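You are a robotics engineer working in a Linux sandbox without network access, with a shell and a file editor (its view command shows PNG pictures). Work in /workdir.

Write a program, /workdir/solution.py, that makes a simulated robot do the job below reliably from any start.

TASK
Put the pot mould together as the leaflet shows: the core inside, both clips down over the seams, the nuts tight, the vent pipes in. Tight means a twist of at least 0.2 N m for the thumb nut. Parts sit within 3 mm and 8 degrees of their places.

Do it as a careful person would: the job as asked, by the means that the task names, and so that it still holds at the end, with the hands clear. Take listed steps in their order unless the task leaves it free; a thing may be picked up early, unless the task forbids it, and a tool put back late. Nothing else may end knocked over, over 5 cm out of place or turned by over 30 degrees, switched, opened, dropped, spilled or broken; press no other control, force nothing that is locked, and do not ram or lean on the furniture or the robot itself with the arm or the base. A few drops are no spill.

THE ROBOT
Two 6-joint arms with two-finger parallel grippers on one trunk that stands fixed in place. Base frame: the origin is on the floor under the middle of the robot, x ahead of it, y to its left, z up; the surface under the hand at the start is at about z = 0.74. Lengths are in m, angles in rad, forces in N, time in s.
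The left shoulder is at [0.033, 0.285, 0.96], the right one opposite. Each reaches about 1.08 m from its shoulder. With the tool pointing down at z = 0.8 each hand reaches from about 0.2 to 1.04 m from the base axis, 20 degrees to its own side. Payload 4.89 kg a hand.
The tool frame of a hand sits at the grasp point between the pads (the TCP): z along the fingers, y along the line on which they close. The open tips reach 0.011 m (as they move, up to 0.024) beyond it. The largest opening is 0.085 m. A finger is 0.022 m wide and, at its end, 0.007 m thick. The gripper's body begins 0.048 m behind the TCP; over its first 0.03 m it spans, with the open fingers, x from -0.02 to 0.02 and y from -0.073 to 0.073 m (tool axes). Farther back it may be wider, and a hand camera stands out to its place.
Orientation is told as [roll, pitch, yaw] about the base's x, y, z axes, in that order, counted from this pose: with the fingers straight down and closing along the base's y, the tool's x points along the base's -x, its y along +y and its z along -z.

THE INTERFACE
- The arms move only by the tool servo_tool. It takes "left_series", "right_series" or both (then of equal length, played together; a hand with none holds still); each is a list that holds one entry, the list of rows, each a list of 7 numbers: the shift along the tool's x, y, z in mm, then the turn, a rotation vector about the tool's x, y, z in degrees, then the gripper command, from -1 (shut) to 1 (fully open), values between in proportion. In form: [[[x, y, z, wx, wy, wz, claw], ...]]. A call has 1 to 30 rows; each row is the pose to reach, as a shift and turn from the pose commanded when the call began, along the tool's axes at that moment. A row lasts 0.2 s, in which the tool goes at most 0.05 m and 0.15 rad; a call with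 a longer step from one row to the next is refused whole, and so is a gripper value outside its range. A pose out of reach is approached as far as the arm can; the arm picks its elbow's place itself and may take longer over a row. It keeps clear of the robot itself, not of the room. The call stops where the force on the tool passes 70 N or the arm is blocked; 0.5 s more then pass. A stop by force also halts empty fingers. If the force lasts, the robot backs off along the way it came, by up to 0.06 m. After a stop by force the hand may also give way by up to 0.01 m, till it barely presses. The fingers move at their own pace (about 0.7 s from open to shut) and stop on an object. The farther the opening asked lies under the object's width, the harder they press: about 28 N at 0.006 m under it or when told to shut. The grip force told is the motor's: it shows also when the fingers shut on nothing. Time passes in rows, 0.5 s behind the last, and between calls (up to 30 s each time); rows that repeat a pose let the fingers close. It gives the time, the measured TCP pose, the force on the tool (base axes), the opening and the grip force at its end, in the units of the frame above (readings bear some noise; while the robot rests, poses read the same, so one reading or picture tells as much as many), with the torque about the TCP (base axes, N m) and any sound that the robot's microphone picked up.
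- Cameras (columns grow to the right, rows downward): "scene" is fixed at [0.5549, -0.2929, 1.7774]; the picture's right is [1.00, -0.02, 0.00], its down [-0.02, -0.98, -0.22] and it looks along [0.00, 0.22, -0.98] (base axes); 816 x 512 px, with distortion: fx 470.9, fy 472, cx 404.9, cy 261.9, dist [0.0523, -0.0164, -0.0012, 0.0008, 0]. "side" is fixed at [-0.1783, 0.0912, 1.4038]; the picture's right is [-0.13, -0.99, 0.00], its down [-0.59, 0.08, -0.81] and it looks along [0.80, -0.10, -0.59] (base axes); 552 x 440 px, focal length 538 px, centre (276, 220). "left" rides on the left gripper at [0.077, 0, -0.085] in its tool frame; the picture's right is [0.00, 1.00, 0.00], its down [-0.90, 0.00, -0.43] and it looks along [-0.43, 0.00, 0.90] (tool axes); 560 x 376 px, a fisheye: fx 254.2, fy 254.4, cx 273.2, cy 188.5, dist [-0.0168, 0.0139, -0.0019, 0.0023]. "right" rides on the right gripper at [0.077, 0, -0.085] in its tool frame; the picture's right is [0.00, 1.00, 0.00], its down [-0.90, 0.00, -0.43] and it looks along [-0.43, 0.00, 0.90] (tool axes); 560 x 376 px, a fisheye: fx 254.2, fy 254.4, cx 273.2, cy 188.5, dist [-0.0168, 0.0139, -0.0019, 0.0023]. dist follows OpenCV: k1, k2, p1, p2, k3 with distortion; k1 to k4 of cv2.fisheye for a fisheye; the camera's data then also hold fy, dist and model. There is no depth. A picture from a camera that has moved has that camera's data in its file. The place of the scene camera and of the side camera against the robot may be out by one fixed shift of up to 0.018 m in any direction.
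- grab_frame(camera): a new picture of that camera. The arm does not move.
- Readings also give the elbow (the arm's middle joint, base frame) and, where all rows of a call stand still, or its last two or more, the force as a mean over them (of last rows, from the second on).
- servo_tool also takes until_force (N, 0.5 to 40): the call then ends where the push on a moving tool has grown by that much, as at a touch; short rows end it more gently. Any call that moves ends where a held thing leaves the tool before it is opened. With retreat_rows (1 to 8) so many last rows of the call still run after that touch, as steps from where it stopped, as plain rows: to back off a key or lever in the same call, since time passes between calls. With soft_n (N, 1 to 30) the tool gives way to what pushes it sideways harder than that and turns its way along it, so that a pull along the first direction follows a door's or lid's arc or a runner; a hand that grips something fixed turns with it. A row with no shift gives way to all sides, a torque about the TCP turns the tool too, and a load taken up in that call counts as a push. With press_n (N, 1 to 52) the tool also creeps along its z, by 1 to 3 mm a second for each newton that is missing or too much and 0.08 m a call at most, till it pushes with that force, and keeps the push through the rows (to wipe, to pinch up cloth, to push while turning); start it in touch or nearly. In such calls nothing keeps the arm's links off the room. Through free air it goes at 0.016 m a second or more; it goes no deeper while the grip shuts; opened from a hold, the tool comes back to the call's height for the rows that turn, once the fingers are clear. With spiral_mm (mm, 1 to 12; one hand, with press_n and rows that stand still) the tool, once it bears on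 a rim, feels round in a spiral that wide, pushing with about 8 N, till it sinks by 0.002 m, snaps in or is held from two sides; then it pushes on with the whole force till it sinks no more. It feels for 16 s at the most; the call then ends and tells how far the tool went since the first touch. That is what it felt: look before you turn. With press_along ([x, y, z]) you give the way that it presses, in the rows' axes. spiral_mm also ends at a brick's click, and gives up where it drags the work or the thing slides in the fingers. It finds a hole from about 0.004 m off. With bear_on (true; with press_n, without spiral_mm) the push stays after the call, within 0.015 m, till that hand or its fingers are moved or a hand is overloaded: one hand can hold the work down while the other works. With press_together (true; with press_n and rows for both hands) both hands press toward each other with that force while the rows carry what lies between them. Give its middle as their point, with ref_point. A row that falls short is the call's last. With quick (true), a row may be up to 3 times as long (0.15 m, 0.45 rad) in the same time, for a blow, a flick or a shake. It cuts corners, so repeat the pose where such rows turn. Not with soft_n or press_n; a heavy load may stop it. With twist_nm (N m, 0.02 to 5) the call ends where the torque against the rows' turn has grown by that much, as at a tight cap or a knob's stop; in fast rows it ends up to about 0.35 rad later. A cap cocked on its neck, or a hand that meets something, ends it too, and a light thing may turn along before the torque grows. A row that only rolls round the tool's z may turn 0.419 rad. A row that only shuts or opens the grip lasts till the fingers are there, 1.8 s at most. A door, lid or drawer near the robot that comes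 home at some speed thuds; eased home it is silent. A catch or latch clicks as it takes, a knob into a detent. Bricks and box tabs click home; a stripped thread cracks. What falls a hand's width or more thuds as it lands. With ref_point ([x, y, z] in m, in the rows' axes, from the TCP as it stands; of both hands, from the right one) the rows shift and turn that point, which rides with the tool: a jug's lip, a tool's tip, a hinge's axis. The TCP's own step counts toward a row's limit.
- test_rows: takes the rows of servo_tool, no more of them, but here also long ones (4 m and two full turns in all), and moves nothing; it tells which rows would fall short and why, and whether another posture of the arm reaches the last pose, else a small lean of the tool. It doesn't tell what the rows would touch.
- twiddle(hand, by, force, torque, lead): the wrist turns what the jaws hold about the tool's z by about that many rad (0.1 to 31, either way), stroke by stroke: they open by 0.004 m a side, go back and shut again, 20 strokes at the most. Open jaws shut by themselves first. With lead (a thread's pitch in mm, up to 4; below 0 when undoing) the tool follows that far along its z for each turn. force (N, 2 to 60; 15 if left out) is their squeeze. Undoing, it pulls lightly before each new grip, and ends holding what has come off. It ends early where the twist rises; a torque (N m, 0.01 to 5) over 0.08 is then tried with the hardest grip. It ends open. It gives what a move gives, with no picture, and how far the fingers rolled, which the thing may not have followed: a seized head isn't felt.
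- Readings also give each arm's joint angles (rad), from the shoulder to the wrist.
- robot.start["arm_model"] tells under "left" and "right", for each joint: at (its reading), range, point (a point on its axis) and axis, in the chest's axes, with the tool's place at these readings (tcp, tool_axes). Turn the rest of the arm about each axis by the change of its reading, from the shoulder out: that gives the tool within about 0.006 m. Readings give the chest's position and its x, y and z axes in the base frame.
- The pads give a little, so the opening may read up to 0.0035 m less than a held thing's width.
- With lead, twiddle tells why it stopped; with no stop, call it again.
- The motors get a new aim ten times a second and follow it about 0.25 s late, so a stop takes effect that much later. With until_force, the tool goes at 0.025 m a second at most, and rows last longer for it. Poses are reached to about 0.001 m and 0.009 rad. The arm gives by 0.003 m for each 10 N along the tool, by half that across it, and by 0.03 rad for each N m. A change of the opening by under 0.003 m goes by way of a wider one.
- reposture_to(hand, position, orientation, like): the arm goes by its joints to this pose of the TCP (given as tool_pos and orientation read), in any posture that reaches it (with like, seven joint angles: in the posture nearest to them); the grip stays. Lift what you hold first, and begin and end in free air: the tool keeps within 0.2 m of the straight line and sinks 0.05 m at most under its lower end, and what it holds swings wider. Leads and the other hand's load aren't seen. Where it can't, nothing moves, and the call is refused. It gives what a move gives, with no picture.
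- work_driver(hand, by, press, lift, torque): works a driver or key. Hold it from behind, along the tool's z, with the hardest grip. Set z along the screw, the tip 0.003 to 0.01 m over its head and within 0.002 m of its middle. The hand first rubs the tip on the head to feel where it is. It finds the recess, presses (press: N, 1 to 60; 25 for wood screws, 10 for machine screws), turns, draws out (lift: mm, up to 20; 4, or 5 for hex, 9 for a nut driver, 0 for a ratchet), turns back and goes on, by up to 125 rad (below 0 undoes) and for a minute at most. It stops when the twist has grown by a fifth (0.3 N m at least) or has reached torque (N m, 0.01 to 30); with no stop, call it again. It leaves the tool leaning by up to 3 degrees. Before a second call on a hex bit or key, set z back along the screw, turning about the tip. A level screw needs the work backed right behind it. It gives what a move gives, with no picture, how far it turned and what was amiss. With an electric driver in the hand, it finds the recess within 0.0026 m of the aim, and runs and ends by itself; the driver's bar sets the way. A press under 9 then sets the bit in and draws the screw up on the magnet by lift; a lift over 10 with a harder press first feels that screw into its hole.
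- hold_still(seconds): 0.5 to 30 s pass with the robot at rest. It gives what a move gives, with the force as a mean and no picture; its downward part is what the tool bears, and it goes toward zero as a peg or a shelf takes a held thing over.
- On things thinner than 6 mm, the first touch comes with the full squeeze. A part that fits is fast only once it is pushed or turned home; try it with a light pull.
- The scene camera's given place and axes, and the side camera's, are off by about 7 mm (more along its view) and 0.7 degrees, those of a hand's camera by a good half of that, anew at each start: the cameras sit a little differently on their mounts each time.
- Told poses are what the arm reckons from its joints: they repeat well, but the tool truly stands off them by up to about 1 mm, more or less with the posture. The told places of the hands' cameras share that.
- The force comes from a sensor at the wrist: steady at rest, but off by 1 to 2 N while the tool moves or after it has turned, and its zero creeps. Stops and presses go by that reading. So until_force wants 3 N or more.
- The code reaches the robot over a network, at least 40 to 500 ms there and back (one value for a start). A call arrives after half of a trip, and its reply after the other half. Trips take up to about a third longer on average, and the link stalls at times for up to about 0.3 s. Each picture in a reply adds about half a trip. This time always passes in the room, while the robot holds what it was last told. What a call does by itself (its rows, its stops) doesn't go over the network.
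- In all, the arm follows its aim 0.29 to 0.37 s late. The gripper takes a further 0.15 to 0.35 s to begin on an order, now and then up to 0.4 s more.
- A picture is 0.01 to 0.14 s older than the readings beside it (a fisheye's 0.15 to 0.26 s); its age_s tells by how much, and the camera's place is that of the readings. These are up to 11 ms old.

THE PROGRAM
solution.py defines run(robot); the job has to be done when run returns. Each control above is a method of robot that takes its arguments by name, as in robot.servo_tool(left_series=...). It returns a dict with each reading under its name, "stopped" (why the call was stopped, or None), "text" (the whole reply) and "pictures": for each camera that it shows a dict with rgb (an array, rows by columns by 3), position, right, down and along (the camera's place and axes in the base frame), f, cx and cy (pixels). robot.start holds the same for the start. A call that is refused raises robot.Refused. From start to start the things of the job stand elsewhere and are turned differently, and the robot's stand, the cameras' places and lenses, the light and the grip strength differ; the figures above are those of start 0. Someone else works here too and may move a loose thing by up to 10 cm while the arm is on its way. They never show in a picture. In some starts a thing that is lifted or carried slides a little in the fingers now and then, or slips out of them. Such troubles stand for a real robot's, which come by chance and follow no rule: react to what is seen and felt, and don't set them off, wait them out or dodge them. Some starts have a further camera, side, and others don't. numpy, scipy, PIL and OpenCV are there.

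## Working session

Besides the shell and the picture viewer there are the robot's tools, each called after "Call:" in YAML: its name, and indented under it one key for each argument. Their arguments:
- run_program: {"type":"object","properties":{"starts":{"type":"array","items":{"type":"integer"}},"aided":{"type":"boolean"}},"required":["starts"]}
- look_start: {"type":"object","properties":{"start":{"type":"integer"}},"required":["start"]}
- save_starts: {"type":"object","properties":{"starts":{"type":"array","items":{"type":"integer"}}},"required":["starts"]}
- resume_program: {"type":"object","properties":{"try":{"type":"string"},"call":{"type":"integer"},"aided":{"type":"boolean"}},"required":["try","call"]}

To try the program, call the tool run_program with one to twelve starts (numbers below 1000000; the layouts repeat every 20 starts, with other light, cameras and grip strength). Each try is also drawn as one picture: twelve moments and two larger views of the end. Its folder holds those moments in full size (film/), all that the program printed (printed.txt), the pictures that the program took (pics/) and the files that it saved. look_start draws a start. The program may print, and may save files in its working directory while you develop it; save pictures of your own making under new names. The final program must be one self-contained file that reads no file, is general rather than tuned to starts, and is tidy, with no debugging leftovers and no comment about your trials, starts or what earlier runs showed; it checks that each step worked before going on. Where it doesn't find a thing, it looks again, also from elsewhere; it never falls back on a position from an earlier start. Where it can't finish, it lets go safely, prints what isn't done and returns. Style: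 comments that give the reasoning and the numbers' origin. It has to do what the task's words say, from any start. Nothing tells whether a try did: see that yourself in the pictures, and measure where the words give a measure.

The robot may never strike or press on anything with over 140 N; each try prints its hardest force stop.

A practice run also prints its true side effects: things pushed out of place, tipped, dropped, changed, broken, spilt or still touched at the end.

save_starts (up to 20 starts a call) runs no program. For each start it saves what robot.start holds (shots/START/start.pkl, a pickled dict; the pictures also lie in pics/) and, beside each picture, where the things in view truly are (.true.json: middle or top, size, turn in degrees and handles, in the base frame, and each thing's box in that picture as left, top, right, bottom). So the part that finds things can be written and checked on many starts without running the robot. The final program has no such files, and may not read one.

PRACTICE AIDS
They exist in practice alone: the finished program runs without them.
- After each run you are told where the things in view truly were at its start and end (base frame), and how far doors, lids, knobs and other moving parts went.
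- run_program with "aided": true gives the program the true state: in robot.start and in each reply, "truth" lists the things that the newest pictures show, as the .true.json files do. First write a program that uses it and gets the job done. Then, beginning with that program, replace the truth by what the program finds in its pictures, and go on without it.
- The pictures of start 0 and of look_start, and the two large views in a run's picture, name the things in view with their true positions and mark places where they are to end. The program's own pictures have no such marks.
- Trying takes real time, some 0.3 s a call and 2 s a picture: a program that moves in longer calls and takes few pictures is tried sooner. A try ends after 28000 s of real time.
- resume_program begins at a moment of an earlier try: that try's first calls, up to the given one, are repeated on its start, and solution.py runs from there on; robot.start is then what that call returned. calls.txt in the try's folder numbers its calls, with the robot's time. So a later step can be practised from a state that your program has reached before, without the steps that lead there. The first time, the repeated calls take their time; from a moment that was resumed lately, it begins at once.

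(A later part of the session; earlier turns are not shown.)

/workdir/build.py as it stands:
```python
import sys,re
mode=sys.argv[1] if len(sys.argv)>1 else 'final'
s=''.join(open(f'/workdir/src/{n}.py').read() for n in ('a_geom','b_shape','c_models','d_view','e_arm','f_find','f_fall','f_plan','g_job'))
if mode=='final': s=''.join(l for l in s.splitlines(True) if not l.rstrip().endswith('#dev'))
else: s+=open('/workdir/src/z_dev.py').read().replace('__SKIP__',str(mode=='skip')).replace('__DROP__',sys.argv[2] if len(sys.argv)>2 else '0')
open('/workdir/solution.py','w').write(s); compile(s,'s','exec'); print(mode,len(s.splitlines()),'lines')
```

View /workdir/runs/023_start106/film.png

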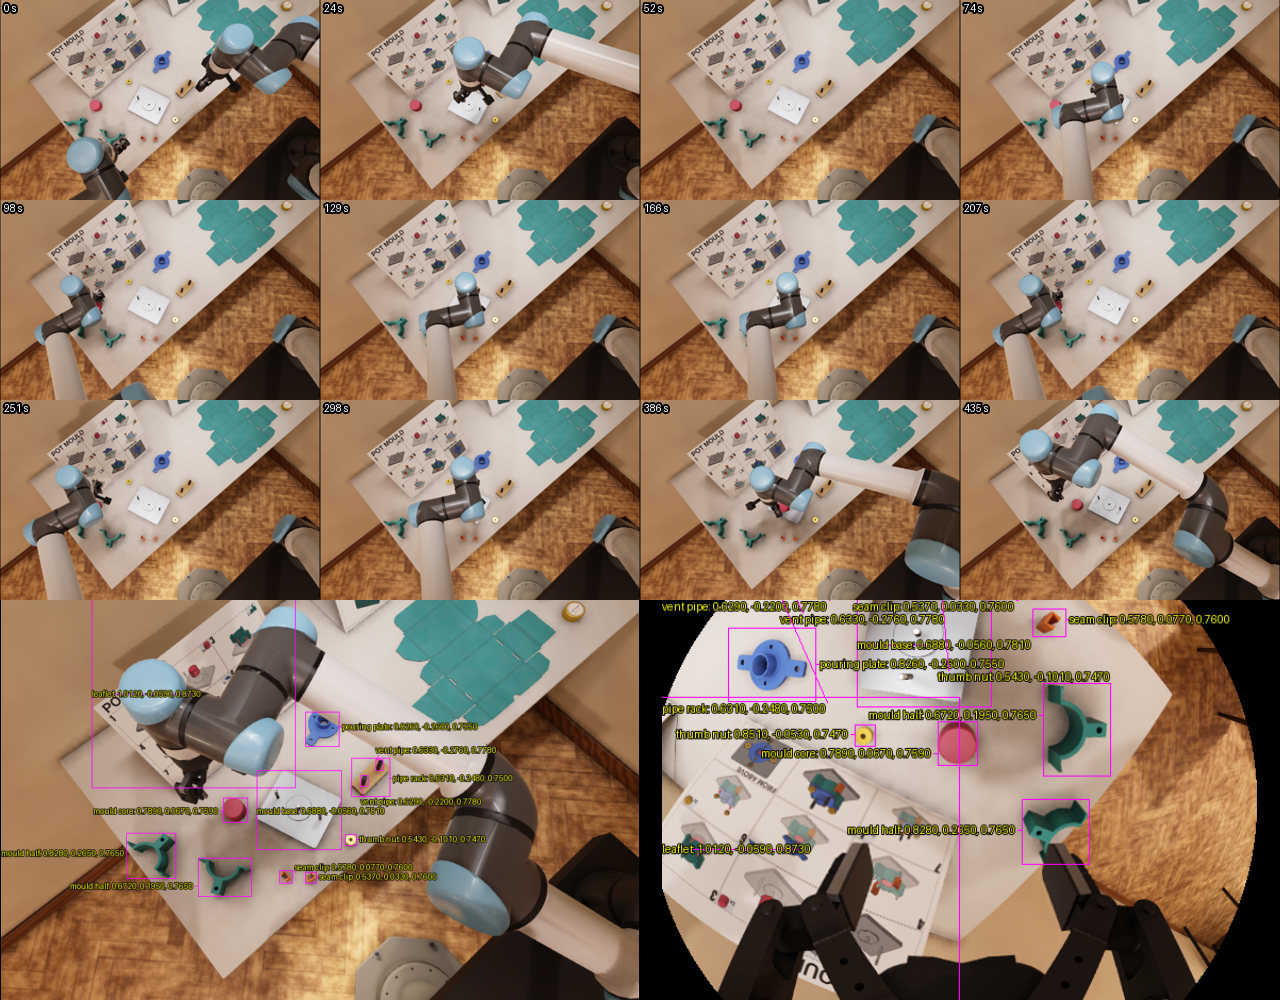

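```bash
cd /workdir && python3 build.py full && cat src/f_plan.py && cat runs/023_start109/pics/007_right.json; ls runs/023_start106/pics | tail -30
```

```text
full 1809 lines


# ---------------------------------------------------------------- what stands where, and how to move it

OPEN = 14  # mm by which the fingers open beyond a part's width
LEAN = 1.06  # rad; a hand that leans farther brings its wrist down to the table
HOPELESS = 15  # a strain from which on the hand would hit something
THREAD = 6.7  # mm that a nut stands over its seat when it rests on the start of the thread
SEATED = 2.6, 0.13  # mm and rad; a little within the task's 3 mm and 8 degrees
SEAM = 45  # mm over its seat from which on a clip has hold of the seam: 50, less the lead-in


class Move:
    """One way to move a part, to a seat (in the base's frame) or else to a rest on the table.

    grip: the tool in the part's frame. width: what the fingers then span. start: the part's pose.
    """

    def __init__(self, arm, grip, width, start, seat=None, rest=None):
        self.arm, self.grip, self.width, self.start, self.seat, self.rest = arm, grip, width, start, seat, rest


class Bench:
    """What is known to stand on the table."""

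    def __init__(self):
        self.base = None
        self.fitted = []  # (kind, pose in the base's frame)
        self.loose = []  # things seen lying about: leads for the search, and obstacles
        self.homes = []  # places where parts were laid out

    def mould(self):
        return [(BASE, self.base)] + [(kind.shape, self.base @ pose) for kind, pose in self.fitted]

    def bodies(self):
        return self.mould() + [thing.body() for thing in self.loose]

    def obstacles(self):
        return np.vstack([carry(pose, shape.outside) for shape, pose in self.bodies()])

    def top_near(self, place, within):
        points = self.obstacles()
        return points[np.linalg.norm(points[:, :2] - place[:2], axis=1) < within, 2].max(initial=TABLE)

    def behind(self, places):
        """How far places may be behind the base, toward the leaflet; the table may be turned by 0.8 rad."""
        return ((places[..., :2] - self.base[:2, 3]) @ arc(1, -0.8, 0.8).T).max(-1)

    def in_front(self, place, limit):
        """The place, drawn back till it is no more than so far behind the base."""
        spot = place[:2]
        for way in arc(1, -0.8, 0.8):
            spot = spot - way * max(0, (spot - self.base[:2, 3]) @ way - limit)
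        return spot

    def rests(self, part):
        """Whether the table or something known is right under the part."""
        foot = carry(part.pose, part.kind.shape.corners)[:, 2].min()
        return foot < self.top_near(part.middle(), part.kind.shape.radius) + 8

    def missing(self, kind):
        return kind.count - sum(other is kind for other, _ in self.fitted)

    def free_seats(self, kind):
        taken = [pose for other, pose in self.fitted if other is kind]
        return [seat for seat in (kind.seat, turn(z=math.pi) @ kind.seat)
                if not any(kind.same(seat, pose, 10, math.pi) for pose in taken)]

    def seat_of(self, part):
        """The free seat that the part is in, if any. A nut may be anywhere on its stud, a clip on its seam."""
        kind, pose = part.kind, inv(self.base) @ part.pose
        way = {NUT: THREAD, CLIP: SEAM}.get(kind.shape, 0)
        rise, limits = shift(z=np.clip(pose[2, 3] - kind.seat[2, 3], 0, way)), (6, 0.3) if way else SEATED
        return next((seat for seat in self.free_seats(kind) if kind.same(pose, rise @ seat, *limits)), None)

    def spot(self, view, kind, near, within):
        """Loose standing things of one kind in a picture. A pipe, seen end-on, is found by way of its rack."""
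        things = sightings(view, PIPE_RACK if kind.shape is PIPE else kind, near, within)
        if kind.shape is PIPE:
            racks = [(locate(view, [rack.body()], (3, 3, 0.1), (5, 3, 2, 1.5))[0], rack.score) for rack in things[:2]]
            things = [Thing(kind, [pose @ hole], score) for pose, score in racks for hole in RACK_HOLES
                      if not view.fisheye or colour_share([view], kind, pose @ hole, [(RACK, pose)]) > 0.4]
        return [thing for thing in things if (np.abs(carry(inv(self.base), thing.middle())[:2]) > BASE.high[:2]).any()]

    def note(self, view):
        """Brings the list of loose things up to date. The work area reaches 520 mm from the base."""
        for kind in filter(self.missing, (*STEPS, PIPE_RACK)):
            things = self.spot(view, kind, place_of(self.base), 520)
            for thing in things:
                self.forget(kind, thing.middle(), 40)
            self.loose += things

    def forget(self, kind, place, within):
        self.loose = [thing for thing in self.loose if thing.kind is not kind or norm(thing.middle() - place) > within]

    def route(self, arm, target, load):
        """Poses that bring a load (points in the tool's frame) over its target.

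        The way is low and leads round the mould, so that a slip is a short fall onto bare table.
        It swings out neither toward the leaflet nor toward the table's near edge.
        """
        def cells(points):
            return tuple(np.moveaxis(np.clip((points[..., :2] + (0, 800)) // 4, 0, 399).astype(int), -1, 0))

        points, relief = self.obstacles(), np.full((400, 400), TABLE)
        np.maximum.at(relief, cells(points), points[:, 2])
        # Things are taken as 20 mm wider all round.
        relief = ndimage.maximum_filter(relief, footprint=np.hypot(*np.indices((11, 11)) - 5) < 5.5)
        hand = points_in(hand_boxes(arm.width()), 4)
        line = np.array([arm.aim] + arm.line(arm.aim, target, 12))
        a, b, t = line[0, :2, 3], line[-1, :2, 3], np.linspace(0, 1, len(line))[:, None]
        routes = []
        for via in [(a + b) / 2, *ring(min(220, norm(a - b)), b)[::3]]:
            path = line.copy()
            path[:, :2, 3] = (1 - t) ** 2 * a + 2 * t * (1 - t) * via + t ** 2 * b
            if (self.behind(path[:, :2, 3]).max() > max(self.behind(a), self.behind(b), 60) + 10
                    or path[:, 0, 3].min() < min(a[0], b[0], 380) - 10):
                continue
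            loads, hands = (np.array([carry(pose, points) for pose in path]) for points in (load, hand))
            # 24 mm leave room for a part that has slid down in the fingers.
            rise = np.maximum((relief[cells(loads)] - loads[..., 2]).max(1) + 24,
                              (relief[cells(hands)] - hands[..., 2]).max(1) + 10)
            heights = ndimage.maximum_filter1d(path[:, 2, 3] + rise, 3)
            heights = np.minimum(np.maximum.accumulate(heights), np.maximum.accumulate(heights[::-1])[::-1])
            falls = loads[..., 2].min(1) + heights - path[:, 2, 3] - TABLE
            risks = 30 + falls + 2 * (relief[cells(loads.mean(1))] - TABLE)
            routes.append((np.linalg.norm(np.diff(path[:, :2, 3], axis=0), axis=1) @ risks[1:],
                           [at_height(pose, z) for pose, z in zip(path, heights)]))
        routes = [path for _, path in ranked(routes)]
        return next((path for path in routes if arm.reaches(*path[::-(len(path) // 7 + 1)][::-1])), routes[0])

    def strain(self, arm, tool, width, points):
        """How bad a pose is: too near other things, past the wrist's range, camera or wrist toward the leaflet."""
        room, lean, awkward = room_for(tool, width + OPEN, points), tilt_of(tool @ DOWN), 0
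        if lean > 0.4:
            housings = arm.housings(tool)
            room = min(room, cdist(housings, points).min() - 70, housings[:, 2].min() - TABLE - 90)
            # Far out the arm can only lean the hand toward itself, and close in only away from itself.
            awkward = (max(0, self.behind(housings[0]) - max(150, self.behind(place_of(tool)))) / 10
                       + abs(norm(housings[0, :2] - arm.root) - 550) / 80)
        return (2 * max(0, 5 - room) + 30 * (abs(arm.wrist(tool)) > WRIST - 0.8 * lean)
                + 0.6 * abs(wrap(yaw_of(tool @ DOWN))) + awkward)

    def next_strain(self, arm, kind, rest, points):
        """The strain of taking a part again from this rest: from above, or if it lies, leaning toward its top."""
        tools = []
        for pose in (rest @ alike for alike in kind.alike):
            if tilt_of(pose) < 0.1:
                tools += [pose @ spin @ kind.grip @ turn(z=flip) for spin in kind.spins(4) for flip in (0, math.pi)]
            elif tilt_of(rest) > 0.1:
                top = turn(z=math.atan2(pose[1, 2], pose[0, 2]))
                tools.append(shift(*carry(pose, kind.shape.middle)) @ top @ turn(y=0.8) @ DOWN @ shift(z=-20))
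        return min(HOPELESS, *(self.strain(arm, tool, kind.width, points) for tool in tools))

    def fittings(self, arms, part):
        """Moves that take a standing part straight to a seat, best first. The first arm is preferred."""
        kind, points, moves = part.kind, self.obstacles(), []
        starts = [part.pose @ spin for spin in kind.spins(24)]
        seats = [seat @ spin for seat in self.free_seats(kind) for spin in kind.spins(24)]
        for arm, grip in itertools.product(arms, (kind.grip, kind.grip @ turn(z=math.pi))):
            first, start = ranked((self.strain(arm, start @ grip, kind.width, points), start) for start in starts)[0]
            second, seat = ranked((self.strain(arm, self.base @ seat @ grip, kind.width, points)
                                   + norm(carry(self.base @ seat, kind.shape.middle) - part.middle()) / 60, seat)
                                  for seat in seats)[0]
            stretch = max(0, norm(part.pose[:2, 3] - arm.root) - 650) / 40
            if first < HOPELESS or not part.studied:
                moves.append((first + second + stretch + 3 * (arm is not arms[0]),
                              Move(arm, grip, kind.width, start, seat)))
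        print("   plan", sorted(round(m[0], 1) for m in moves))  #dev
        return [move for _, move in ranked(moves)]

    def rescues(self, arm, part):
        """Moves that take a fallen part by any pinch and set it down upright, or else as near to that as can be.

        A pipe does not stand by itself, so upright it goes straight into a vent.
        """
        kind, shape, points = part.kind, part.kind.shape, self.obstacles()
        feet = np.array([-alike[2, :3] for alike in kind.alike])
        for down in sorted(unit(np.vstack([feet, kind.downs])), key=lambda down: -(feet @ down).max()):
            if shape is PIPE and down[2] < -0.9:
                seats = [seat @ spin for seat in self.free_seats(kind) for spin in kind.spins(24)]
                ends = [(0, self.base @ seat, seat) for seat in seats]
            else:
                lying = aligning(down, -Z)
                lying = shift(*-carry(lying, shape.middle)[:2], TABLE + (shape.corners @ down).max()) @ lying
                rests = [shift(*place) @ turn(z=yaw) @ lying
                         for place in self.clearings(arm, part, points) for yaw in np.arange(0, math.tau, 0.4)]
                ends = [(self.next_strain(arm, kind, rest, points), rest, None) for rest in rests]
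            for grip, width in self.pinches(arm, part, points, down):
                options = ranked((later + strain, Move(arm, grip, width, part.pose, seat, pose))
                                 for later, pose, seat in ends
                                 if (strain := self.strain(arm, pose @ grip, width, points)) < HOPELESS)
                yield from (move for _, move in options[:6:2])

    def pinches(self, arm, part, points, down):
        """Grips (with their widths) that take the part as it lies and can set it down on this side, best first."""
        kind, shape, found = part.kind, part.kind.shape, []
        floor = max(TABLE, carry(part.pose, shape.corners)[:, 2].min())
        sole = math.inf if shape is PIPE and down[2] < -0.9 else (shape.corners @ down).max()
        points = points[np.linalg.norm(points - part.middle(), axis=1) < 330]
        for (middle, line, width), spin, angle in itertools.product(
                kind.pinches, kind.spins(12), np.radians(np.arange(0, 360, 7.5))):
            pinch = spin @ shift(*middle) @ aligning(Y, line) @ turn(y=angle)
            leans = np.arccos(np.clip([-part.pose[2, :3] @ pinch[:3, 2], down @ pinch[:3, 2]], -1, 1))
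            for flip in (turn(), turn(z=math.pi)) if leans.max() < LEAN else ():
                options = []
                # The pinch may lie nearer to the pads' edge or tip, where it holds less well.
                for across, depth in itertools.product((0, 4, -4, 8, -8), (16, 10, 6, 3)):
                    grip = pinch @ flip @ shift(across, 0, depth - tip_reach(width))
                    hand = carry(grip, points_in(hand_boxes(width)))
                    room = min(carry(part.pose, hand)[:, 2].min() - floor, sole - (hand @ down).max())
                    if room > 1 and all(room_for(grip, width + gap, shape.outside) > 0 for gap in (7, OPEN)):
                        options.append((abs(across) / 3 + 12 / depth + max(0, 3 - room), grip))
                options = ranked((cost + strain, grip) for cost, grip in ranked(options)[:6]
                                 if (strain := self.strain(arm, part.pose @ grip, width, points)) < HOPELESS)
                # A pinch far from the part's middle lets its weight turn it.
                found += [(cost + 3 * leans @ leans + norm(middle - shape.middle) / 15, (grip, width))
                          for cost, grip in options[:1]]
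        return [option for _, option in ranked(found)]

    def clearings(self, arm, part, points):
        """The best places to set a part down. Between a part's home and the base there is sure to be table."""
        here, scored = part.middle()[:2], []
        for place in [here] + [home + f * (self.base[:2, 3] - home) for home in self.homes for f in (0, 0.2, 0.4)]:
            room = np.linalg.norm(points[:, :2] - place, axis=1).min() - part.kind.shape.radius
            stretch = max(0, abs(norm(place - arm.root) - 550) - 130)
            if room > 10:
                scored.append((0.05 * norm(place - here) + 0.3 * stretch - min(room, 70), place))
        return [place for _, place in ranked(scored)[:3]]
{"position": [0.2633, -0.0028, 1.1236], "right": [-0.0018, 1.0, 0.0007], "down": [0.9023, 0.0014, 0.4311], "along": [0.4311, 0.0014, -0.9023], "f": 254.2, "cx": 273.2, "cy": 188.5, "fy": 254.4, "dist": [-0.0168, 0.0139, -0.0019, 0.0023], "model": "fisheye", "age_s": 0.19}096_left.json
096_left.png
101_left.json
101_left.png
105_left.json
105_left.png
108_left.json
108_left.png
111_left.json
111_left.png
119_left.json
119_left.png
131_right.json
131_right.png
135_right.json
135_right.png
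138_right.json
138_right.png
141_right.json
141_right.png
146_right.json
146_right.png
149_right.json
149_right.png
152_right.json
152_right.png
155_right.json
155_right.png
169_right.json
169_right.png
```

Call:
run_program:
  starts: [109]
  aided: true

```text
start 109: the program ran to its end; ended at 1105 s after 378 calls; force stops 0; side effects: none; picture: runs/024_start109/film.png
truly, at the start (base frame, m): mould base middle [0.377, 0.006, 0.781], turned 179.0 degrees; mould core middle [0.342, -0.191, 0.759], turned -128.0 degrees; mould half middle [0.337, 0.23, 0.765], turned 4.0 degrees; seam clip middle [0.355, 0.14, 0.76], turned -126.0 degrees; mould half middle [0.495, 0.167, 0.765], turned 52.0 degrees; seam clip middle [0.534, 0.063, 0.76], turned 37.0 degrees; pouring plate middle [0.548, -0.165, 0.755], turned -84.0 degrees; vent pipe middle [0.453, -0.142, 0.778], turned 71.0 degrees; vent pipe middle [0.434, -0.195, 0.778], turned 71.0 degrees; thumb nut middle [0.417, -0.347, 0.747], turned 104.0 degrees; thumb nut middle [0.474, -0.322, 0.747], turned 81.0 degrees; leaflet middle [0.754, 0.037, 0.873], turned -94.0 degrees; teal mailer left lid wing middle [0.582, -0.54, 0.741], turned to 0.0 degrees (shut 90.0, open 0.0); pipe rack middle [0.443, -0.168, 0.75], turned -109.0 degrees; teal mailer left back ear middle [0.494, -0.53, 0.741], turned to 0.0 degrees (shut 90.0, open 0.0); teal mailer left inner wall middle [0.407, -0.451, 0.741], turned to 0.0 degrees (shut 90.0, open 0.0)
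truly, at the end (base frame, m): mould base middle [0.376, 0.006, 0.781], turned -180.0 degrees; mould core middle [0.377, 0.005, 0.777], turned -131.0 degrees; mould half middle [0.345, 0.033, 0.816], turned 177.0 degrees; seam clip middle [0.355, 0.14, 0.76], turned -126.0 degrees; mould half middle [0.413, 0.006, 0.779], turned -1.0 degrees; seam clip middle [0.534, 0.063, 0.76], turned 37.0 degrees; pouring plate middle [0.548, -0.165, 0.755], turned -84.0 degrees; vent pipe middle [0.453, -0.142, 0.778], turned 71.0 degrees; vent pipe middle [0.434, -0.195, 0.778], turned 71.0 degrees; thumb nut middle [0.417, -0.347, 0.747], turned 104.0 degrees; thumb nut middle [0.474, -0.322, 0.747], turned 81.0 degrees; teal mailer front wall middle [0.32, -0.65, 0.741], turned to 0.0 degrees (shut 90.0, open 0.0); teal mailer left front ear middle [0.321, -0.53, 0.741], turned to -0.0 degrees (shut 90.0, open 0.0); teal mailer middle [0.407, -0.65, 0.741], turned -90.0 degrees; teal mailer left outer wall middle [0.407, -0.52, 0.741], turned to 0.0 degrees (shut 90.0, open 0.0); teal mailer left wall top middle [0.407, -0.485, 0.741], turned to 0.0 degrees (shut 90.0, open 0.0)
truly, parts that move: teal mailer left lid wing turns from 90 (shut) to 0 (open) degrees: 0 at the start, 0 to 0 on the way, 0 at the end; teal mailer left back ear turns from 90 (shut) to 0 (open) degrees: 0 at the start, 0 to 0 on the way, 0 at the end; teal mailer left inner wall turns from 90 (shut) to 0 (open) degrees: 0 at the start, 0 to 0 on the way, 0 at the end; teal mailer left wall top turns from 90 (shut) to 0 (open) degrees: 0 at the start, 0 to 0 on the way, 0 at the end; teal mailer front wall turns from 90 (shut) to 0 (open) degrees: 0 at the start, 0 to 0 on the way, 0 at the end;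 teal mailer left front ear turns from 90 (shut) to 0 (open) degrees: -0 at the start, -0 to -0 on the way, -0 at the end; teal mailer left outer wall turns from 90 (shut) to 0 (open) degrees: 0 at the start, 0 to 0 on the way, 0 at the end
n: the half lies where the fingers cannot take it.
Trying again: the half lies where the fingers cannot take it.
Trying again: the half lies where the fingers cannot take it.
Trying again: the half lies where the fingers cannot take it.
Trying again: the half lies where the fingers cannot take it.
Trying again: the half lies where the fingers cannot take it.
Trying again: the half lies where the fingers cannot take it.
Stopped: a half could not be fitted. Not done: half, clip, plate, nut, pipe.
```

```bash
cd /workdir && cut -c1-260 runs/024_start109/dev.txt | head -120; head -12 runs/024_start109/calls.txt
```

```text
cal right [-2.5 -0.2 -4.2] [-3.7  3.   0.8] 0.83
cal left [ 4.5 -0.8  0.6] [3.5 3.6 1.9] 0.85
== core t 69
   high base 0.86 773
   examine [ 341.4 -189.9  759. ] [0.87] 0.98
   plan [3.4, 3.4, 6.9, 6.9]
   examine [ 342.  -189.7  759. ] [0.85] 1.0
   plan [3.3, 3.3, 6.9, 6.9]
   held [-0.7  1.2 30. ] w 52.4
   in hand [ 0.1 -0.   0.1] 0.2 0.91
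   base [0.1 0.8] 0.79 344
   down [ 0.3  0.3 -0.2]
   press [0.4 0.  0.3]
   base [0.1 0.2] 0.88 461
   after [-0.1  0.2  0.6  0. ] 0.87 1.0
== half t 116
   high base 0.85 940
   examine [493.5 168.3 765. ] [0.93, 0.31, 0.24] 0.85
   plan [3.6, 5.0, 7.7, 39.2]
   examine [494.7 168.  765. ] [0.99, 0.21, 0.12] 0.9
   plan [3.6, 5.1, 7.7, 39.2]
   held [58.8  0.1 38.5] w 20.0
   in hand [-0.  -0.  -0.1] -0.1 0.83
   base [-0.  -1.2] 0.85 517
   down [-0.3  0.   0.1]
   press [-0.3  0.3 -0.2]
   base [ 0.  -0.2] 0.81 537
   after [ 0.5  0.3 -0.  -0. ] 0.94 0.59
== half t 172
   high base 0.82 1356
   examine [335.4 230.8 765. ] [0.91, 0.37, 0.28] 0.8
   plan [21.3, 25.2, 25.3, 51.2]
   examine [334.5 235.3 765. ] [0.05, 0.04, 0.03] 0.04
Trying again: the half does not stand as it seemed to.
== half t 191
   peak [406.2 228.  772.2] 0.88
   peak [488.9 209.7 772.2] 0.43
   peak [424.6 145.4 772.2] 0.21
   peak [461.3 292.3 772.2] 0.13
   lies [(6.18, 0.94, 180), (6.18, 0.94, 180), (6.17, 0.94, 180)] [432.2 217.6 764.5]
   lies [(6.35, 0.94, 180), (6.34, 0.94, 180), (6.34, 0.94, 0)] [431.7 217.2 765.3]
   plan [14.4]
   move left seat [58.  0. 38.] 20 leans 0 0
   held [57.3  0.7 38.7] w 20.0
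   in hand [-4.9 -0.   8.7] -11.1 0.16
Trying again: the half has shifted in the fingers.
== half t 285
   base [-0.8 -0.2] 0.59 1360
   peak [338.1  46.9 808.9] 1.68
   peak [393.2 -17.4 808.9] 0.27
   peak [310.6 -35.8 808.9] 0.22
   peak [420.8  65.3 818.1] 0.15
   peak [255.4  28.6 799.7] 0.13
   lies [(5.48, 0.79, 90), (5.44, 0.8, 90), (0.95, 0.24, 85)] [344.3  33.7 815.8]
   base [ 0. -0.] 0.62 1303
   lies [(5.37, 0.79, 90), (5.31, 0.79, 90), (5.29, 0.78, 90)] [344.2  33.7 816.1]
Trying again: the half lies where the fingers cannot take it.
== half t 355
   base [-0.1  0.7] 0.61 1303
   peak [341.4  30.9 808.9] 1.8
   peak [286.3  95.3 799.7] 0.19
   peak [424.1  49.3 818.1] 0.19
   peak [258.7  12.6 799.7] 0.14
   peak [369.  113.6 808.9] 0.12
   lies [(5.2, 0.78, 90), (5.14, 0.78, 90), (0.8, 0.19, 92)] [344.2  34.8 815.7]
   base [-0.2  0.1] 0.59 1306
   lies [(5.16, 0.77, 90), (5.15, 0.77, 90), (5.13, 0.77, 90)] [344.2  34.7 815.9]
Trying again: the half lies where the fingers cannot take it.
== half t 427
   base [ 0.3 -0.7] 0.62 1305
   peak [341.5  31.9 808.9] 1.68
   peak [424.1  50.3 818.1] 0.17
   peak [277.1  87.  799.7] 0.15
   peak [277.1 -23.2 808.9] 0.11
   peak [359.8 114.6 808.9] 0.11
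   lies [(5.16, 0.76, 90), (5.14, 0.76, 90), (5.12, 0.75, 90)] [344.2  33.9 816. ]
   base [0.  0.1] 0.61 1303
   lies [(5.26, 0.78, 90), (5.25, 0.77, 90), (5.21, 0.78, 90)] [344.2  34.  816.5]
Trying again: the half lies where the fingers cannot take it.
== half t 500
   base [-0.3  0.6] 0.59 1305
   peak [341.5  31.2 808.9] 1.8
   peak [424.2  49.6 818.1] 0.19
   peak [286.4  95.5 799.7] 0.19
   peak [258.8  12.8 799.7] 0.14
   peak [369.  113.9 808.9] 0.12
   lies [(5.22, 0.78, 90), (5.15, 0.77, 90), (0.8, 0.2, 93)] [344.2  34.7 815.8]
   base [0.3 0. ] 0.6 1307
   lies [(5.1, 0.76, 90), (5.1, 0.76, 90), (5.05, 0.76, 90)] [344.3  34.8 815.9]
Trying again: the half lies where the fingers cannot take it.
== half t 572
   base [-0.1 -0.9] 0.61 1307
   peak [341.5  32.1 808.9] 1.68
   peak [424.2  50.5 818.1] 0.17
   peak [258.8  50.5 799.7] 0.14
   peak [323.1 114.8 808.9] 0.11
   peak [286.4 -32.2 808.9] 0.11
   lies [(5.25, 0.78, 90), (5.24, 0.78, 90), (2.65, 0.4, 88)] [344.2  33.8 816.3]
   base [0.1 0.1] 0.61 1305
   lies [(5.42, 0.8, 90), (5.42, 0.8, 90), (5.39, 0.8, 90)] [344.2  33.8 816.4]
Trying again: the half lies where the fingers cannot take it.
== half t 650
   base [0.  0.7] 0.6 1308
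   peak [341.4  31.1 808.9] 1.79
   peak [424.1  49.4 818.1] 0.19
   peak [286.3  95.4 799.7] 0.19
   peak [258.8  12.7 799.7] 0.13
   peak [369.  113.7 808.9] 0.12
   lies [(5.19, 0.78, 90), (5.19, 0.78, 90), (1.72, 0.27, 90)] [344.3  34.8 815.9]
   base [-0.2 -0. ] 0.59 1309
   lies [(5.26, 0.78, 90), (5.25, 0.78, 90), (5.23, 0.79, 90)] [344.2  34.9 815.7]
Trying again: the half lies where the fingers cannot take it.
== half t 735
   base [-0.  -0.8] 0.61 1304
   peak [341.4  32.1 808.9] 1.65
   peak [424.1  50.5 818.1] 0.17
   peak [258.7  50.5 799.7] 0.14
   peak [323.  114.8 799.7] 0.11
   peak [286.3 -32.2 808.9] 0.11
   lies [(5.36, 0.8, 90), (5.34, 0.79, 90), (5.34, 0.79, 90)] [344.2  33.8 816.2]
1 4.1 s servo_tool
2 8.3 s servo_tool
3 8.7 s grab_frame
4 17.9 s servo_tool
5 18.3 s grab_frame
6 24.6 s servo_tool
7 24.9 s grab_frame
8 28.5 s servo_tool
9 28.8 s grab_frame
10 33.9 s servo_tool
11 34.2 s grab_frame
12 37.7 s servo_tool
```

View /workdir/runs/024_start109/film.png

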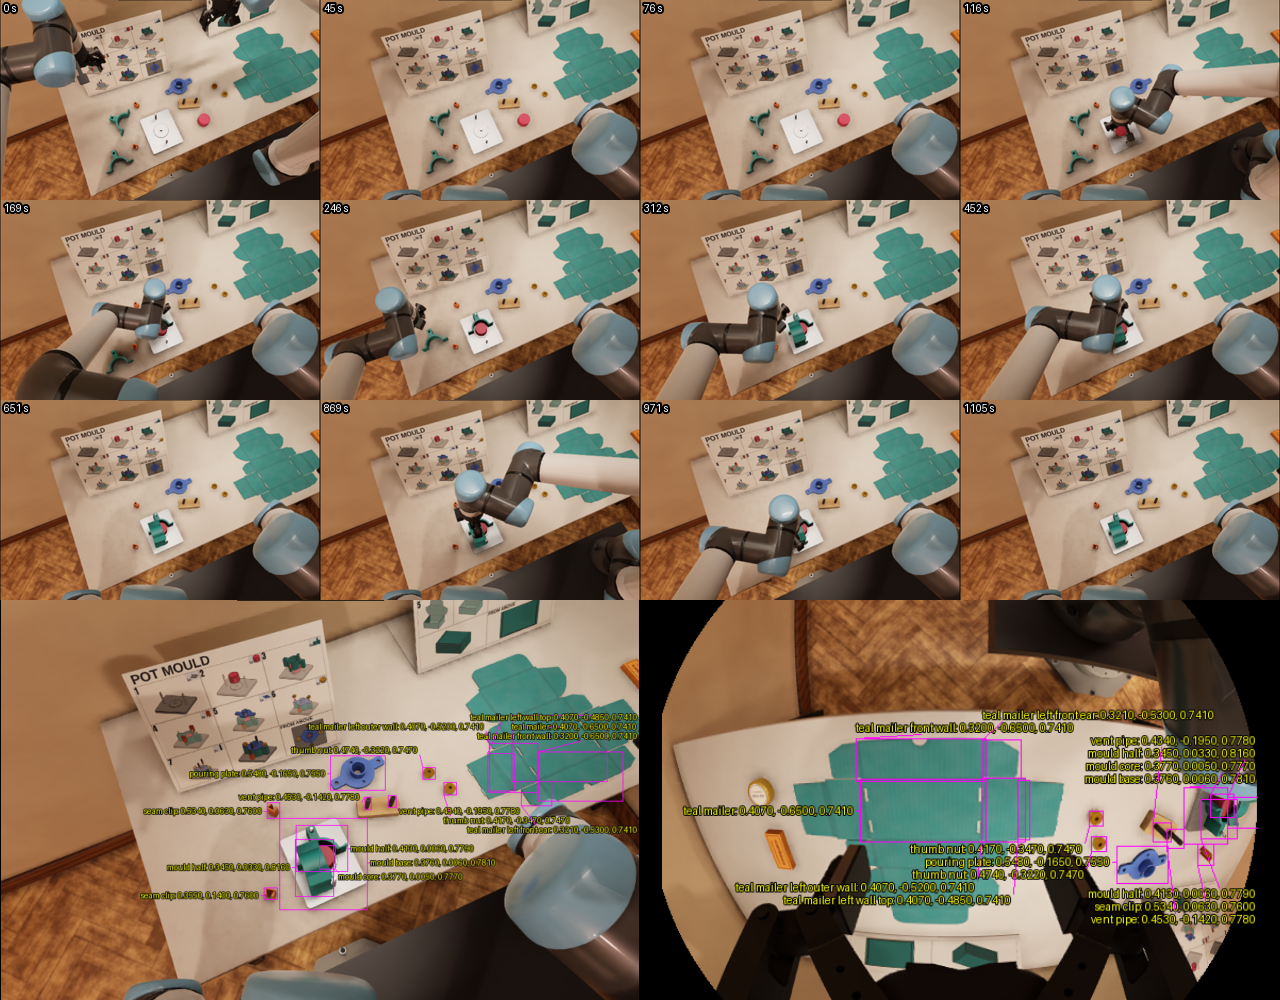

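```bash
cd /workdir && cat runs/024_start109/pics/007_right.json; echo; cat src/d_view.py | head -80; cat mock.py | head -60
```

```text
{"position": [0.2632, -0.0027, 1.1239], "right": [-0.0016, 1.0, 0.0007], "down": [0.9023, 0.0012, 0.4311], "along": [0.4311, 0.0013, -0.9023], "f": 254.2, "cx": 273.2, "cy": 188.5, "fy": 254.4, "dist": [-0.0168, 0.0139, -0.0019, 0.0023], "model": "fisheye", "age_s": 0.173}
# ---------------------------------------------------------------- pictures


class View:
    """One picture with its camera. `told` is the camera's pose as the robot tells it."""

    def __init__(self, picture, mount=None):
        self.rgb = np.asarray(picture["rgb"])
        axes = np.array([picture["right"], picture["down"], picture["along"]], float).T
        self.told = shift(*np.array(picture["position"]) * 1000)
        self.told[:3, :3] = Rotation.from_matrix(axes).as_matrix()
        self.pose = self.told if mount is None else self.told @ mount
        self.focal = np.array([picture["f"], picture.get("fy", picture["f"])], float)
        self.centre = np.array([picture["cx"], picture["cy"]], float)
        self.fisheye = picture.get("model") == "fisheye"
        self.dist = np.array(picture.get("dist", np.zeros(5)), float)
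        self.size = np.array(self.rgb.shape[1::-1])
        self.smooth = cv2.GaussianBlur(self.rgb.astype(np.float32), (0, 0), 0.6)
        self.screens = []  # (shape, pose) of what is known to stand in the way
        self._tones = None

    def tones(self):
        """Hue (degrees), saturation and brightness, with the pale table taken as white."""
        if self._tones is None:
            high, low = self.smooth.max(2), self.smooth.min(2)
            pale = (low > 0.62 * high) & (high > 110)
            white = np.median(self.smooth[pale], 0) if pale.any() else 200
            self._tones = cv2.split(cv2.cvtColor(np.float32(self.smooth / white), cv2.COLOR_RGB2HSV))
        return self._tones

    def lens(self, points):
        """Pixels of points given in the camera's frame."""
        k = self.dist
        if self.fisheye:
            r = np.maximum(np.hypot(points[..., 0], points[..., 1]), 1e-9)
            a = np.arctan2(r, points[..., 2])
            s = a * a
            flat = points[..., :2] * (a * (1 + s * (k[0] + s * (k[1] + s * (k[2] + s * k[3])))) / r)[..., None]
        else:
            flat = np.clip(points[..., :2] / np.maximum(points[..., 2:], 1.0), -1.3, 1.3)
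            x, y = flat[..., 0], flat[..., 1]
            s = x * x + y * y
            flat = flat * (1 + s * (k[0] + s * (k[1] + s * k[4])))[..., None] + np.stack(
                [2 * k[2] * x * y + k[3] * (s + 2 * x * x), k[2] * (s + 2 * y * y) + 2 * k[3] * x * y], -1)
        return flat * self.focal + self.centre

    def pixels(self, points):
        return self.lens(carry(inv(self.pose), points))

    def ground(self, pixels, height):
        """Where the rays through these pixels meet a level plane."""
        camera = np.array([[self.focal[0], 0, self.centre[0]], [0, self.focal[1], self.centre[1]], [0, 0, 1]])
        undo = cv2.fisheye.undistortPoints if self.fisheye else cv2.undistortPoints
        flat = undo(np.asarray(pixels, float).reshape(-1, 1, 2), camera, self.dist)[:, 0]
        rays = np.c_[flat, np.ones(len(flat))] @ self.pose[:3, :3].T
        eye = place_of(self.pose)
        return eye + rays * ((height - eye[2]) / np.minimum(rays[:, 2], -1e-3))[:, None]

    def inside(self, pixels, margin=3):
        good = ((pixels > margin) & (pixels < self.size - 1 - margin)).all(-1)
        if self.fisheye:  # its round field ends about 1.08 rad from the axis
            good &= np.linalg.norm((pixels - self.centre) / self.focal, axis=-1) < 1.05
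        return good

    def sample(self, image, pixels):
        flat = pixels.reshape(-1, pixels.shape[-2], 2).astype(np.float32)
        values = cv2.remap(image, flat, None, cv2.INTER_CUBIC, borderMode=cv2.BORDER_REPLICATE)
        return values.reshape(pixels.shape[:-1] + image.shape[2:])

    def open_to(self, points, others=()):
        """Which of these points are in the picture and not behind something known."""
        good = self.inside(self.pixels(points))
        for shape, pose in (*self.screens, *others):
            back = inv(pose)
            good[good] = ~shape.hides(carry(back, points[good]), carry(back, place_of(self.pose)))
        return good


class Trace:
    """The edges of one shape as one picture shows them near a guessed pose."""
"""Kinematic stand-in for the robot: flat-shaded pictures, simple grasping and contact. For logic tests only."""
import sys,pickle,math,numpy as np,cv2,importlib.util,os
sys.path.insert(0,'/workdir'); import data
spec=importlib.util.spec_from_file_location('S','/workdir/solution.py'); S=importlib.util.module_from_spec(spec); spec.loader.exec_module(S)
from scipy.spatial.transform import Rotation as Ro
shift,turn,inv,carry=S.shift,S.turn,S.inv,S.carry
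COL={'core':(225,70,105),'half':(45,140,120),'clip':(215,90,25),'plate':(90,120,205),'nut':(200,160,45),'pipe':(30,28,26),'rack':(205,170,110),'base':(150,145,140)}
KIND={k.name:k for k in (*S.STEPS,S.PIPE_RACK)}
NAME={'mould core':'core','mould half':'half','seam clip':'clip','pouring plate':'plate','thumb nut':'nut','vent pipe':'pipe','pipe rack':'rack','mould base':'base'}
class Refused(Exception): pass
class B:
    def __init__(s,name,pose): s.name,s.pose=name,pose; s.shape=S.BASE if name=='base' else KIND[name].shape
class Mock:
    Refused=Refused
    def __init__(s,n,events=None):
        s.st=pickle.load(open(f'/workdir/shots/{n%20}/start.pkl','rb')); s.rng=np.random.default_rng(n); s.t=0; s.events=events or (lambda m,w:None); s.n=0; s.hits=[]
        s.bodies=[]
        for t in data.truths(data.layout(n)):
            if t['name'] in NAME:
                nm=NAME[t['name']]; p=shift(t['centre'][0]*1000,t['centre'][1]*1000,t['foot_top_z'][0]*1000)@turn(z=math.radians(t['yaw']))
                s.bodies.append(B(nm,p@shift(-36) if nm=='half' else p))
        pipes=[b for b in s.bodies if b.name=='pipe']; s.bodies=[b for b in s.bodies if b.name!='rack']
        d=pipes[0].pose[:2,3]-pipes[1].pose[:2,3]; s.bodies.append(B('rack',shift(*(pipes[0].pose[:2,3]+pipes[1].pose[:2,3])/2,740)@turn(z=math.atan2(d[1],d[0]))))
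        s.start=s.st; s.tool={};s.lens={};s.w={};s.held={};s.mount={}
        for a in ('left','right'):
            A=S.Arm(s,a); s.tool[a]=A.aim; s.lens[a]=A.lens_on_tool; s.w[a]=85; s.held[a]=None; s.mount[a]=S.nudge(s.rng.normal(size=6)*[2,2,2,.005,.005,.005])
        s.rays={}
    def base(s): return [b for b in s.bodies if b.name=='base'][0]
    def reply(s,stopped=None,text=''):
        d={'time':s.t,'stopped':stopped,'text':text+str(stopped),'pictures':{}}
        for a,T in s.tool.items():
            d[a+'_tool_pos']=list(T[:3,3]/1000); d[a+'_orientation']=list(Ro.from_matrix((T@S.DOWN)[:3,:3]).as_euler('xyz')); d[a+'_gripper_width']=s.w[a]/1000; d[a+'_force']=[0,0,0]
        return d
    def depth(s,b,pose):
        """how deep a body at this pose sticks in things"""
        pts=carry(pose,np.vstack([b.shape.skin,b.shape.corners]))
        if pts[:,2].min()<739.7: return 'table'
        for o in s.bodies:
            if o is b or np.linalg.norm(carry(o.pose,o.shape.middle)-carry(pose,b.shape.middle))>o.shape.radius+b.shape.radius: continue
            if o.name=='rack' and b.name=='pipe':
                q=carry(inv(o.pose),pts[pts[:,2].argmin()])
                if q[2]>11.7 and min(np.hypot(q[0]-28,q[1]),np.hypot(q[0]+28,q[1]))<6: continue
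            if o.name=='base' and b.name=='core' and np.linalg.norm((o.pose-pose)[:2,3])<3 and pose[2,2]>.99 and pose[2,3]>757.7: continue
            if o.name=='base' and b.name=='nut' and pose[2,2]>.99 and not getattr(b,'on',0):
                q=carry(inv(o.pose),pose[:3,3])
                if np.hypot(abs(q[0])-60,q[1])<2:
                    if q[2]<78.7: return 'thread'
                    continue
            if o.shape.holds(carry(inv(o.pose),pts)).sum()>3 or b.shape.holds(carry(inv(pose)@o.pose,np.vstack([o.shape.corners,o.shape.skin]))).sum()>25: return o.name
    def bump(s,a,T):
        bx=S.hand_boxes(s.w[a]); c=np.array([[b[i,0],b[j,1],b[k,2]] for b in bx for i in (0,1) for j in (0,1) for k in (0,1)])
        if carry(T,c)[:,2].min()<739.5: return 'table'
        for o in s.bodies:
            if s.held[a] and o is s.held[a][0] or np.linalg.norm(o.pose[:3,3]-T[:3,3])>300: continue
            p=carry(inv(T)@o.pose,o.shape.skin)
            if ((p>bx[:,0,None]+1)&(p<bx[:,1,None]-1)).all(2).any(): return o.name
    def settle(s,b):
        k=KIND[b.name]; up=b.pose[2,:3]
        ds=S.unit(np.array([*(-a[2,:3] for a in k.alike),(0,0,1),*k.downs],float))
        e=min(abs(math.acos(d[2])-math.acos(np.clip(-up[2],-1,1))) if k.is_round else np.linalg.norm(d+up) for d in ds)
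```

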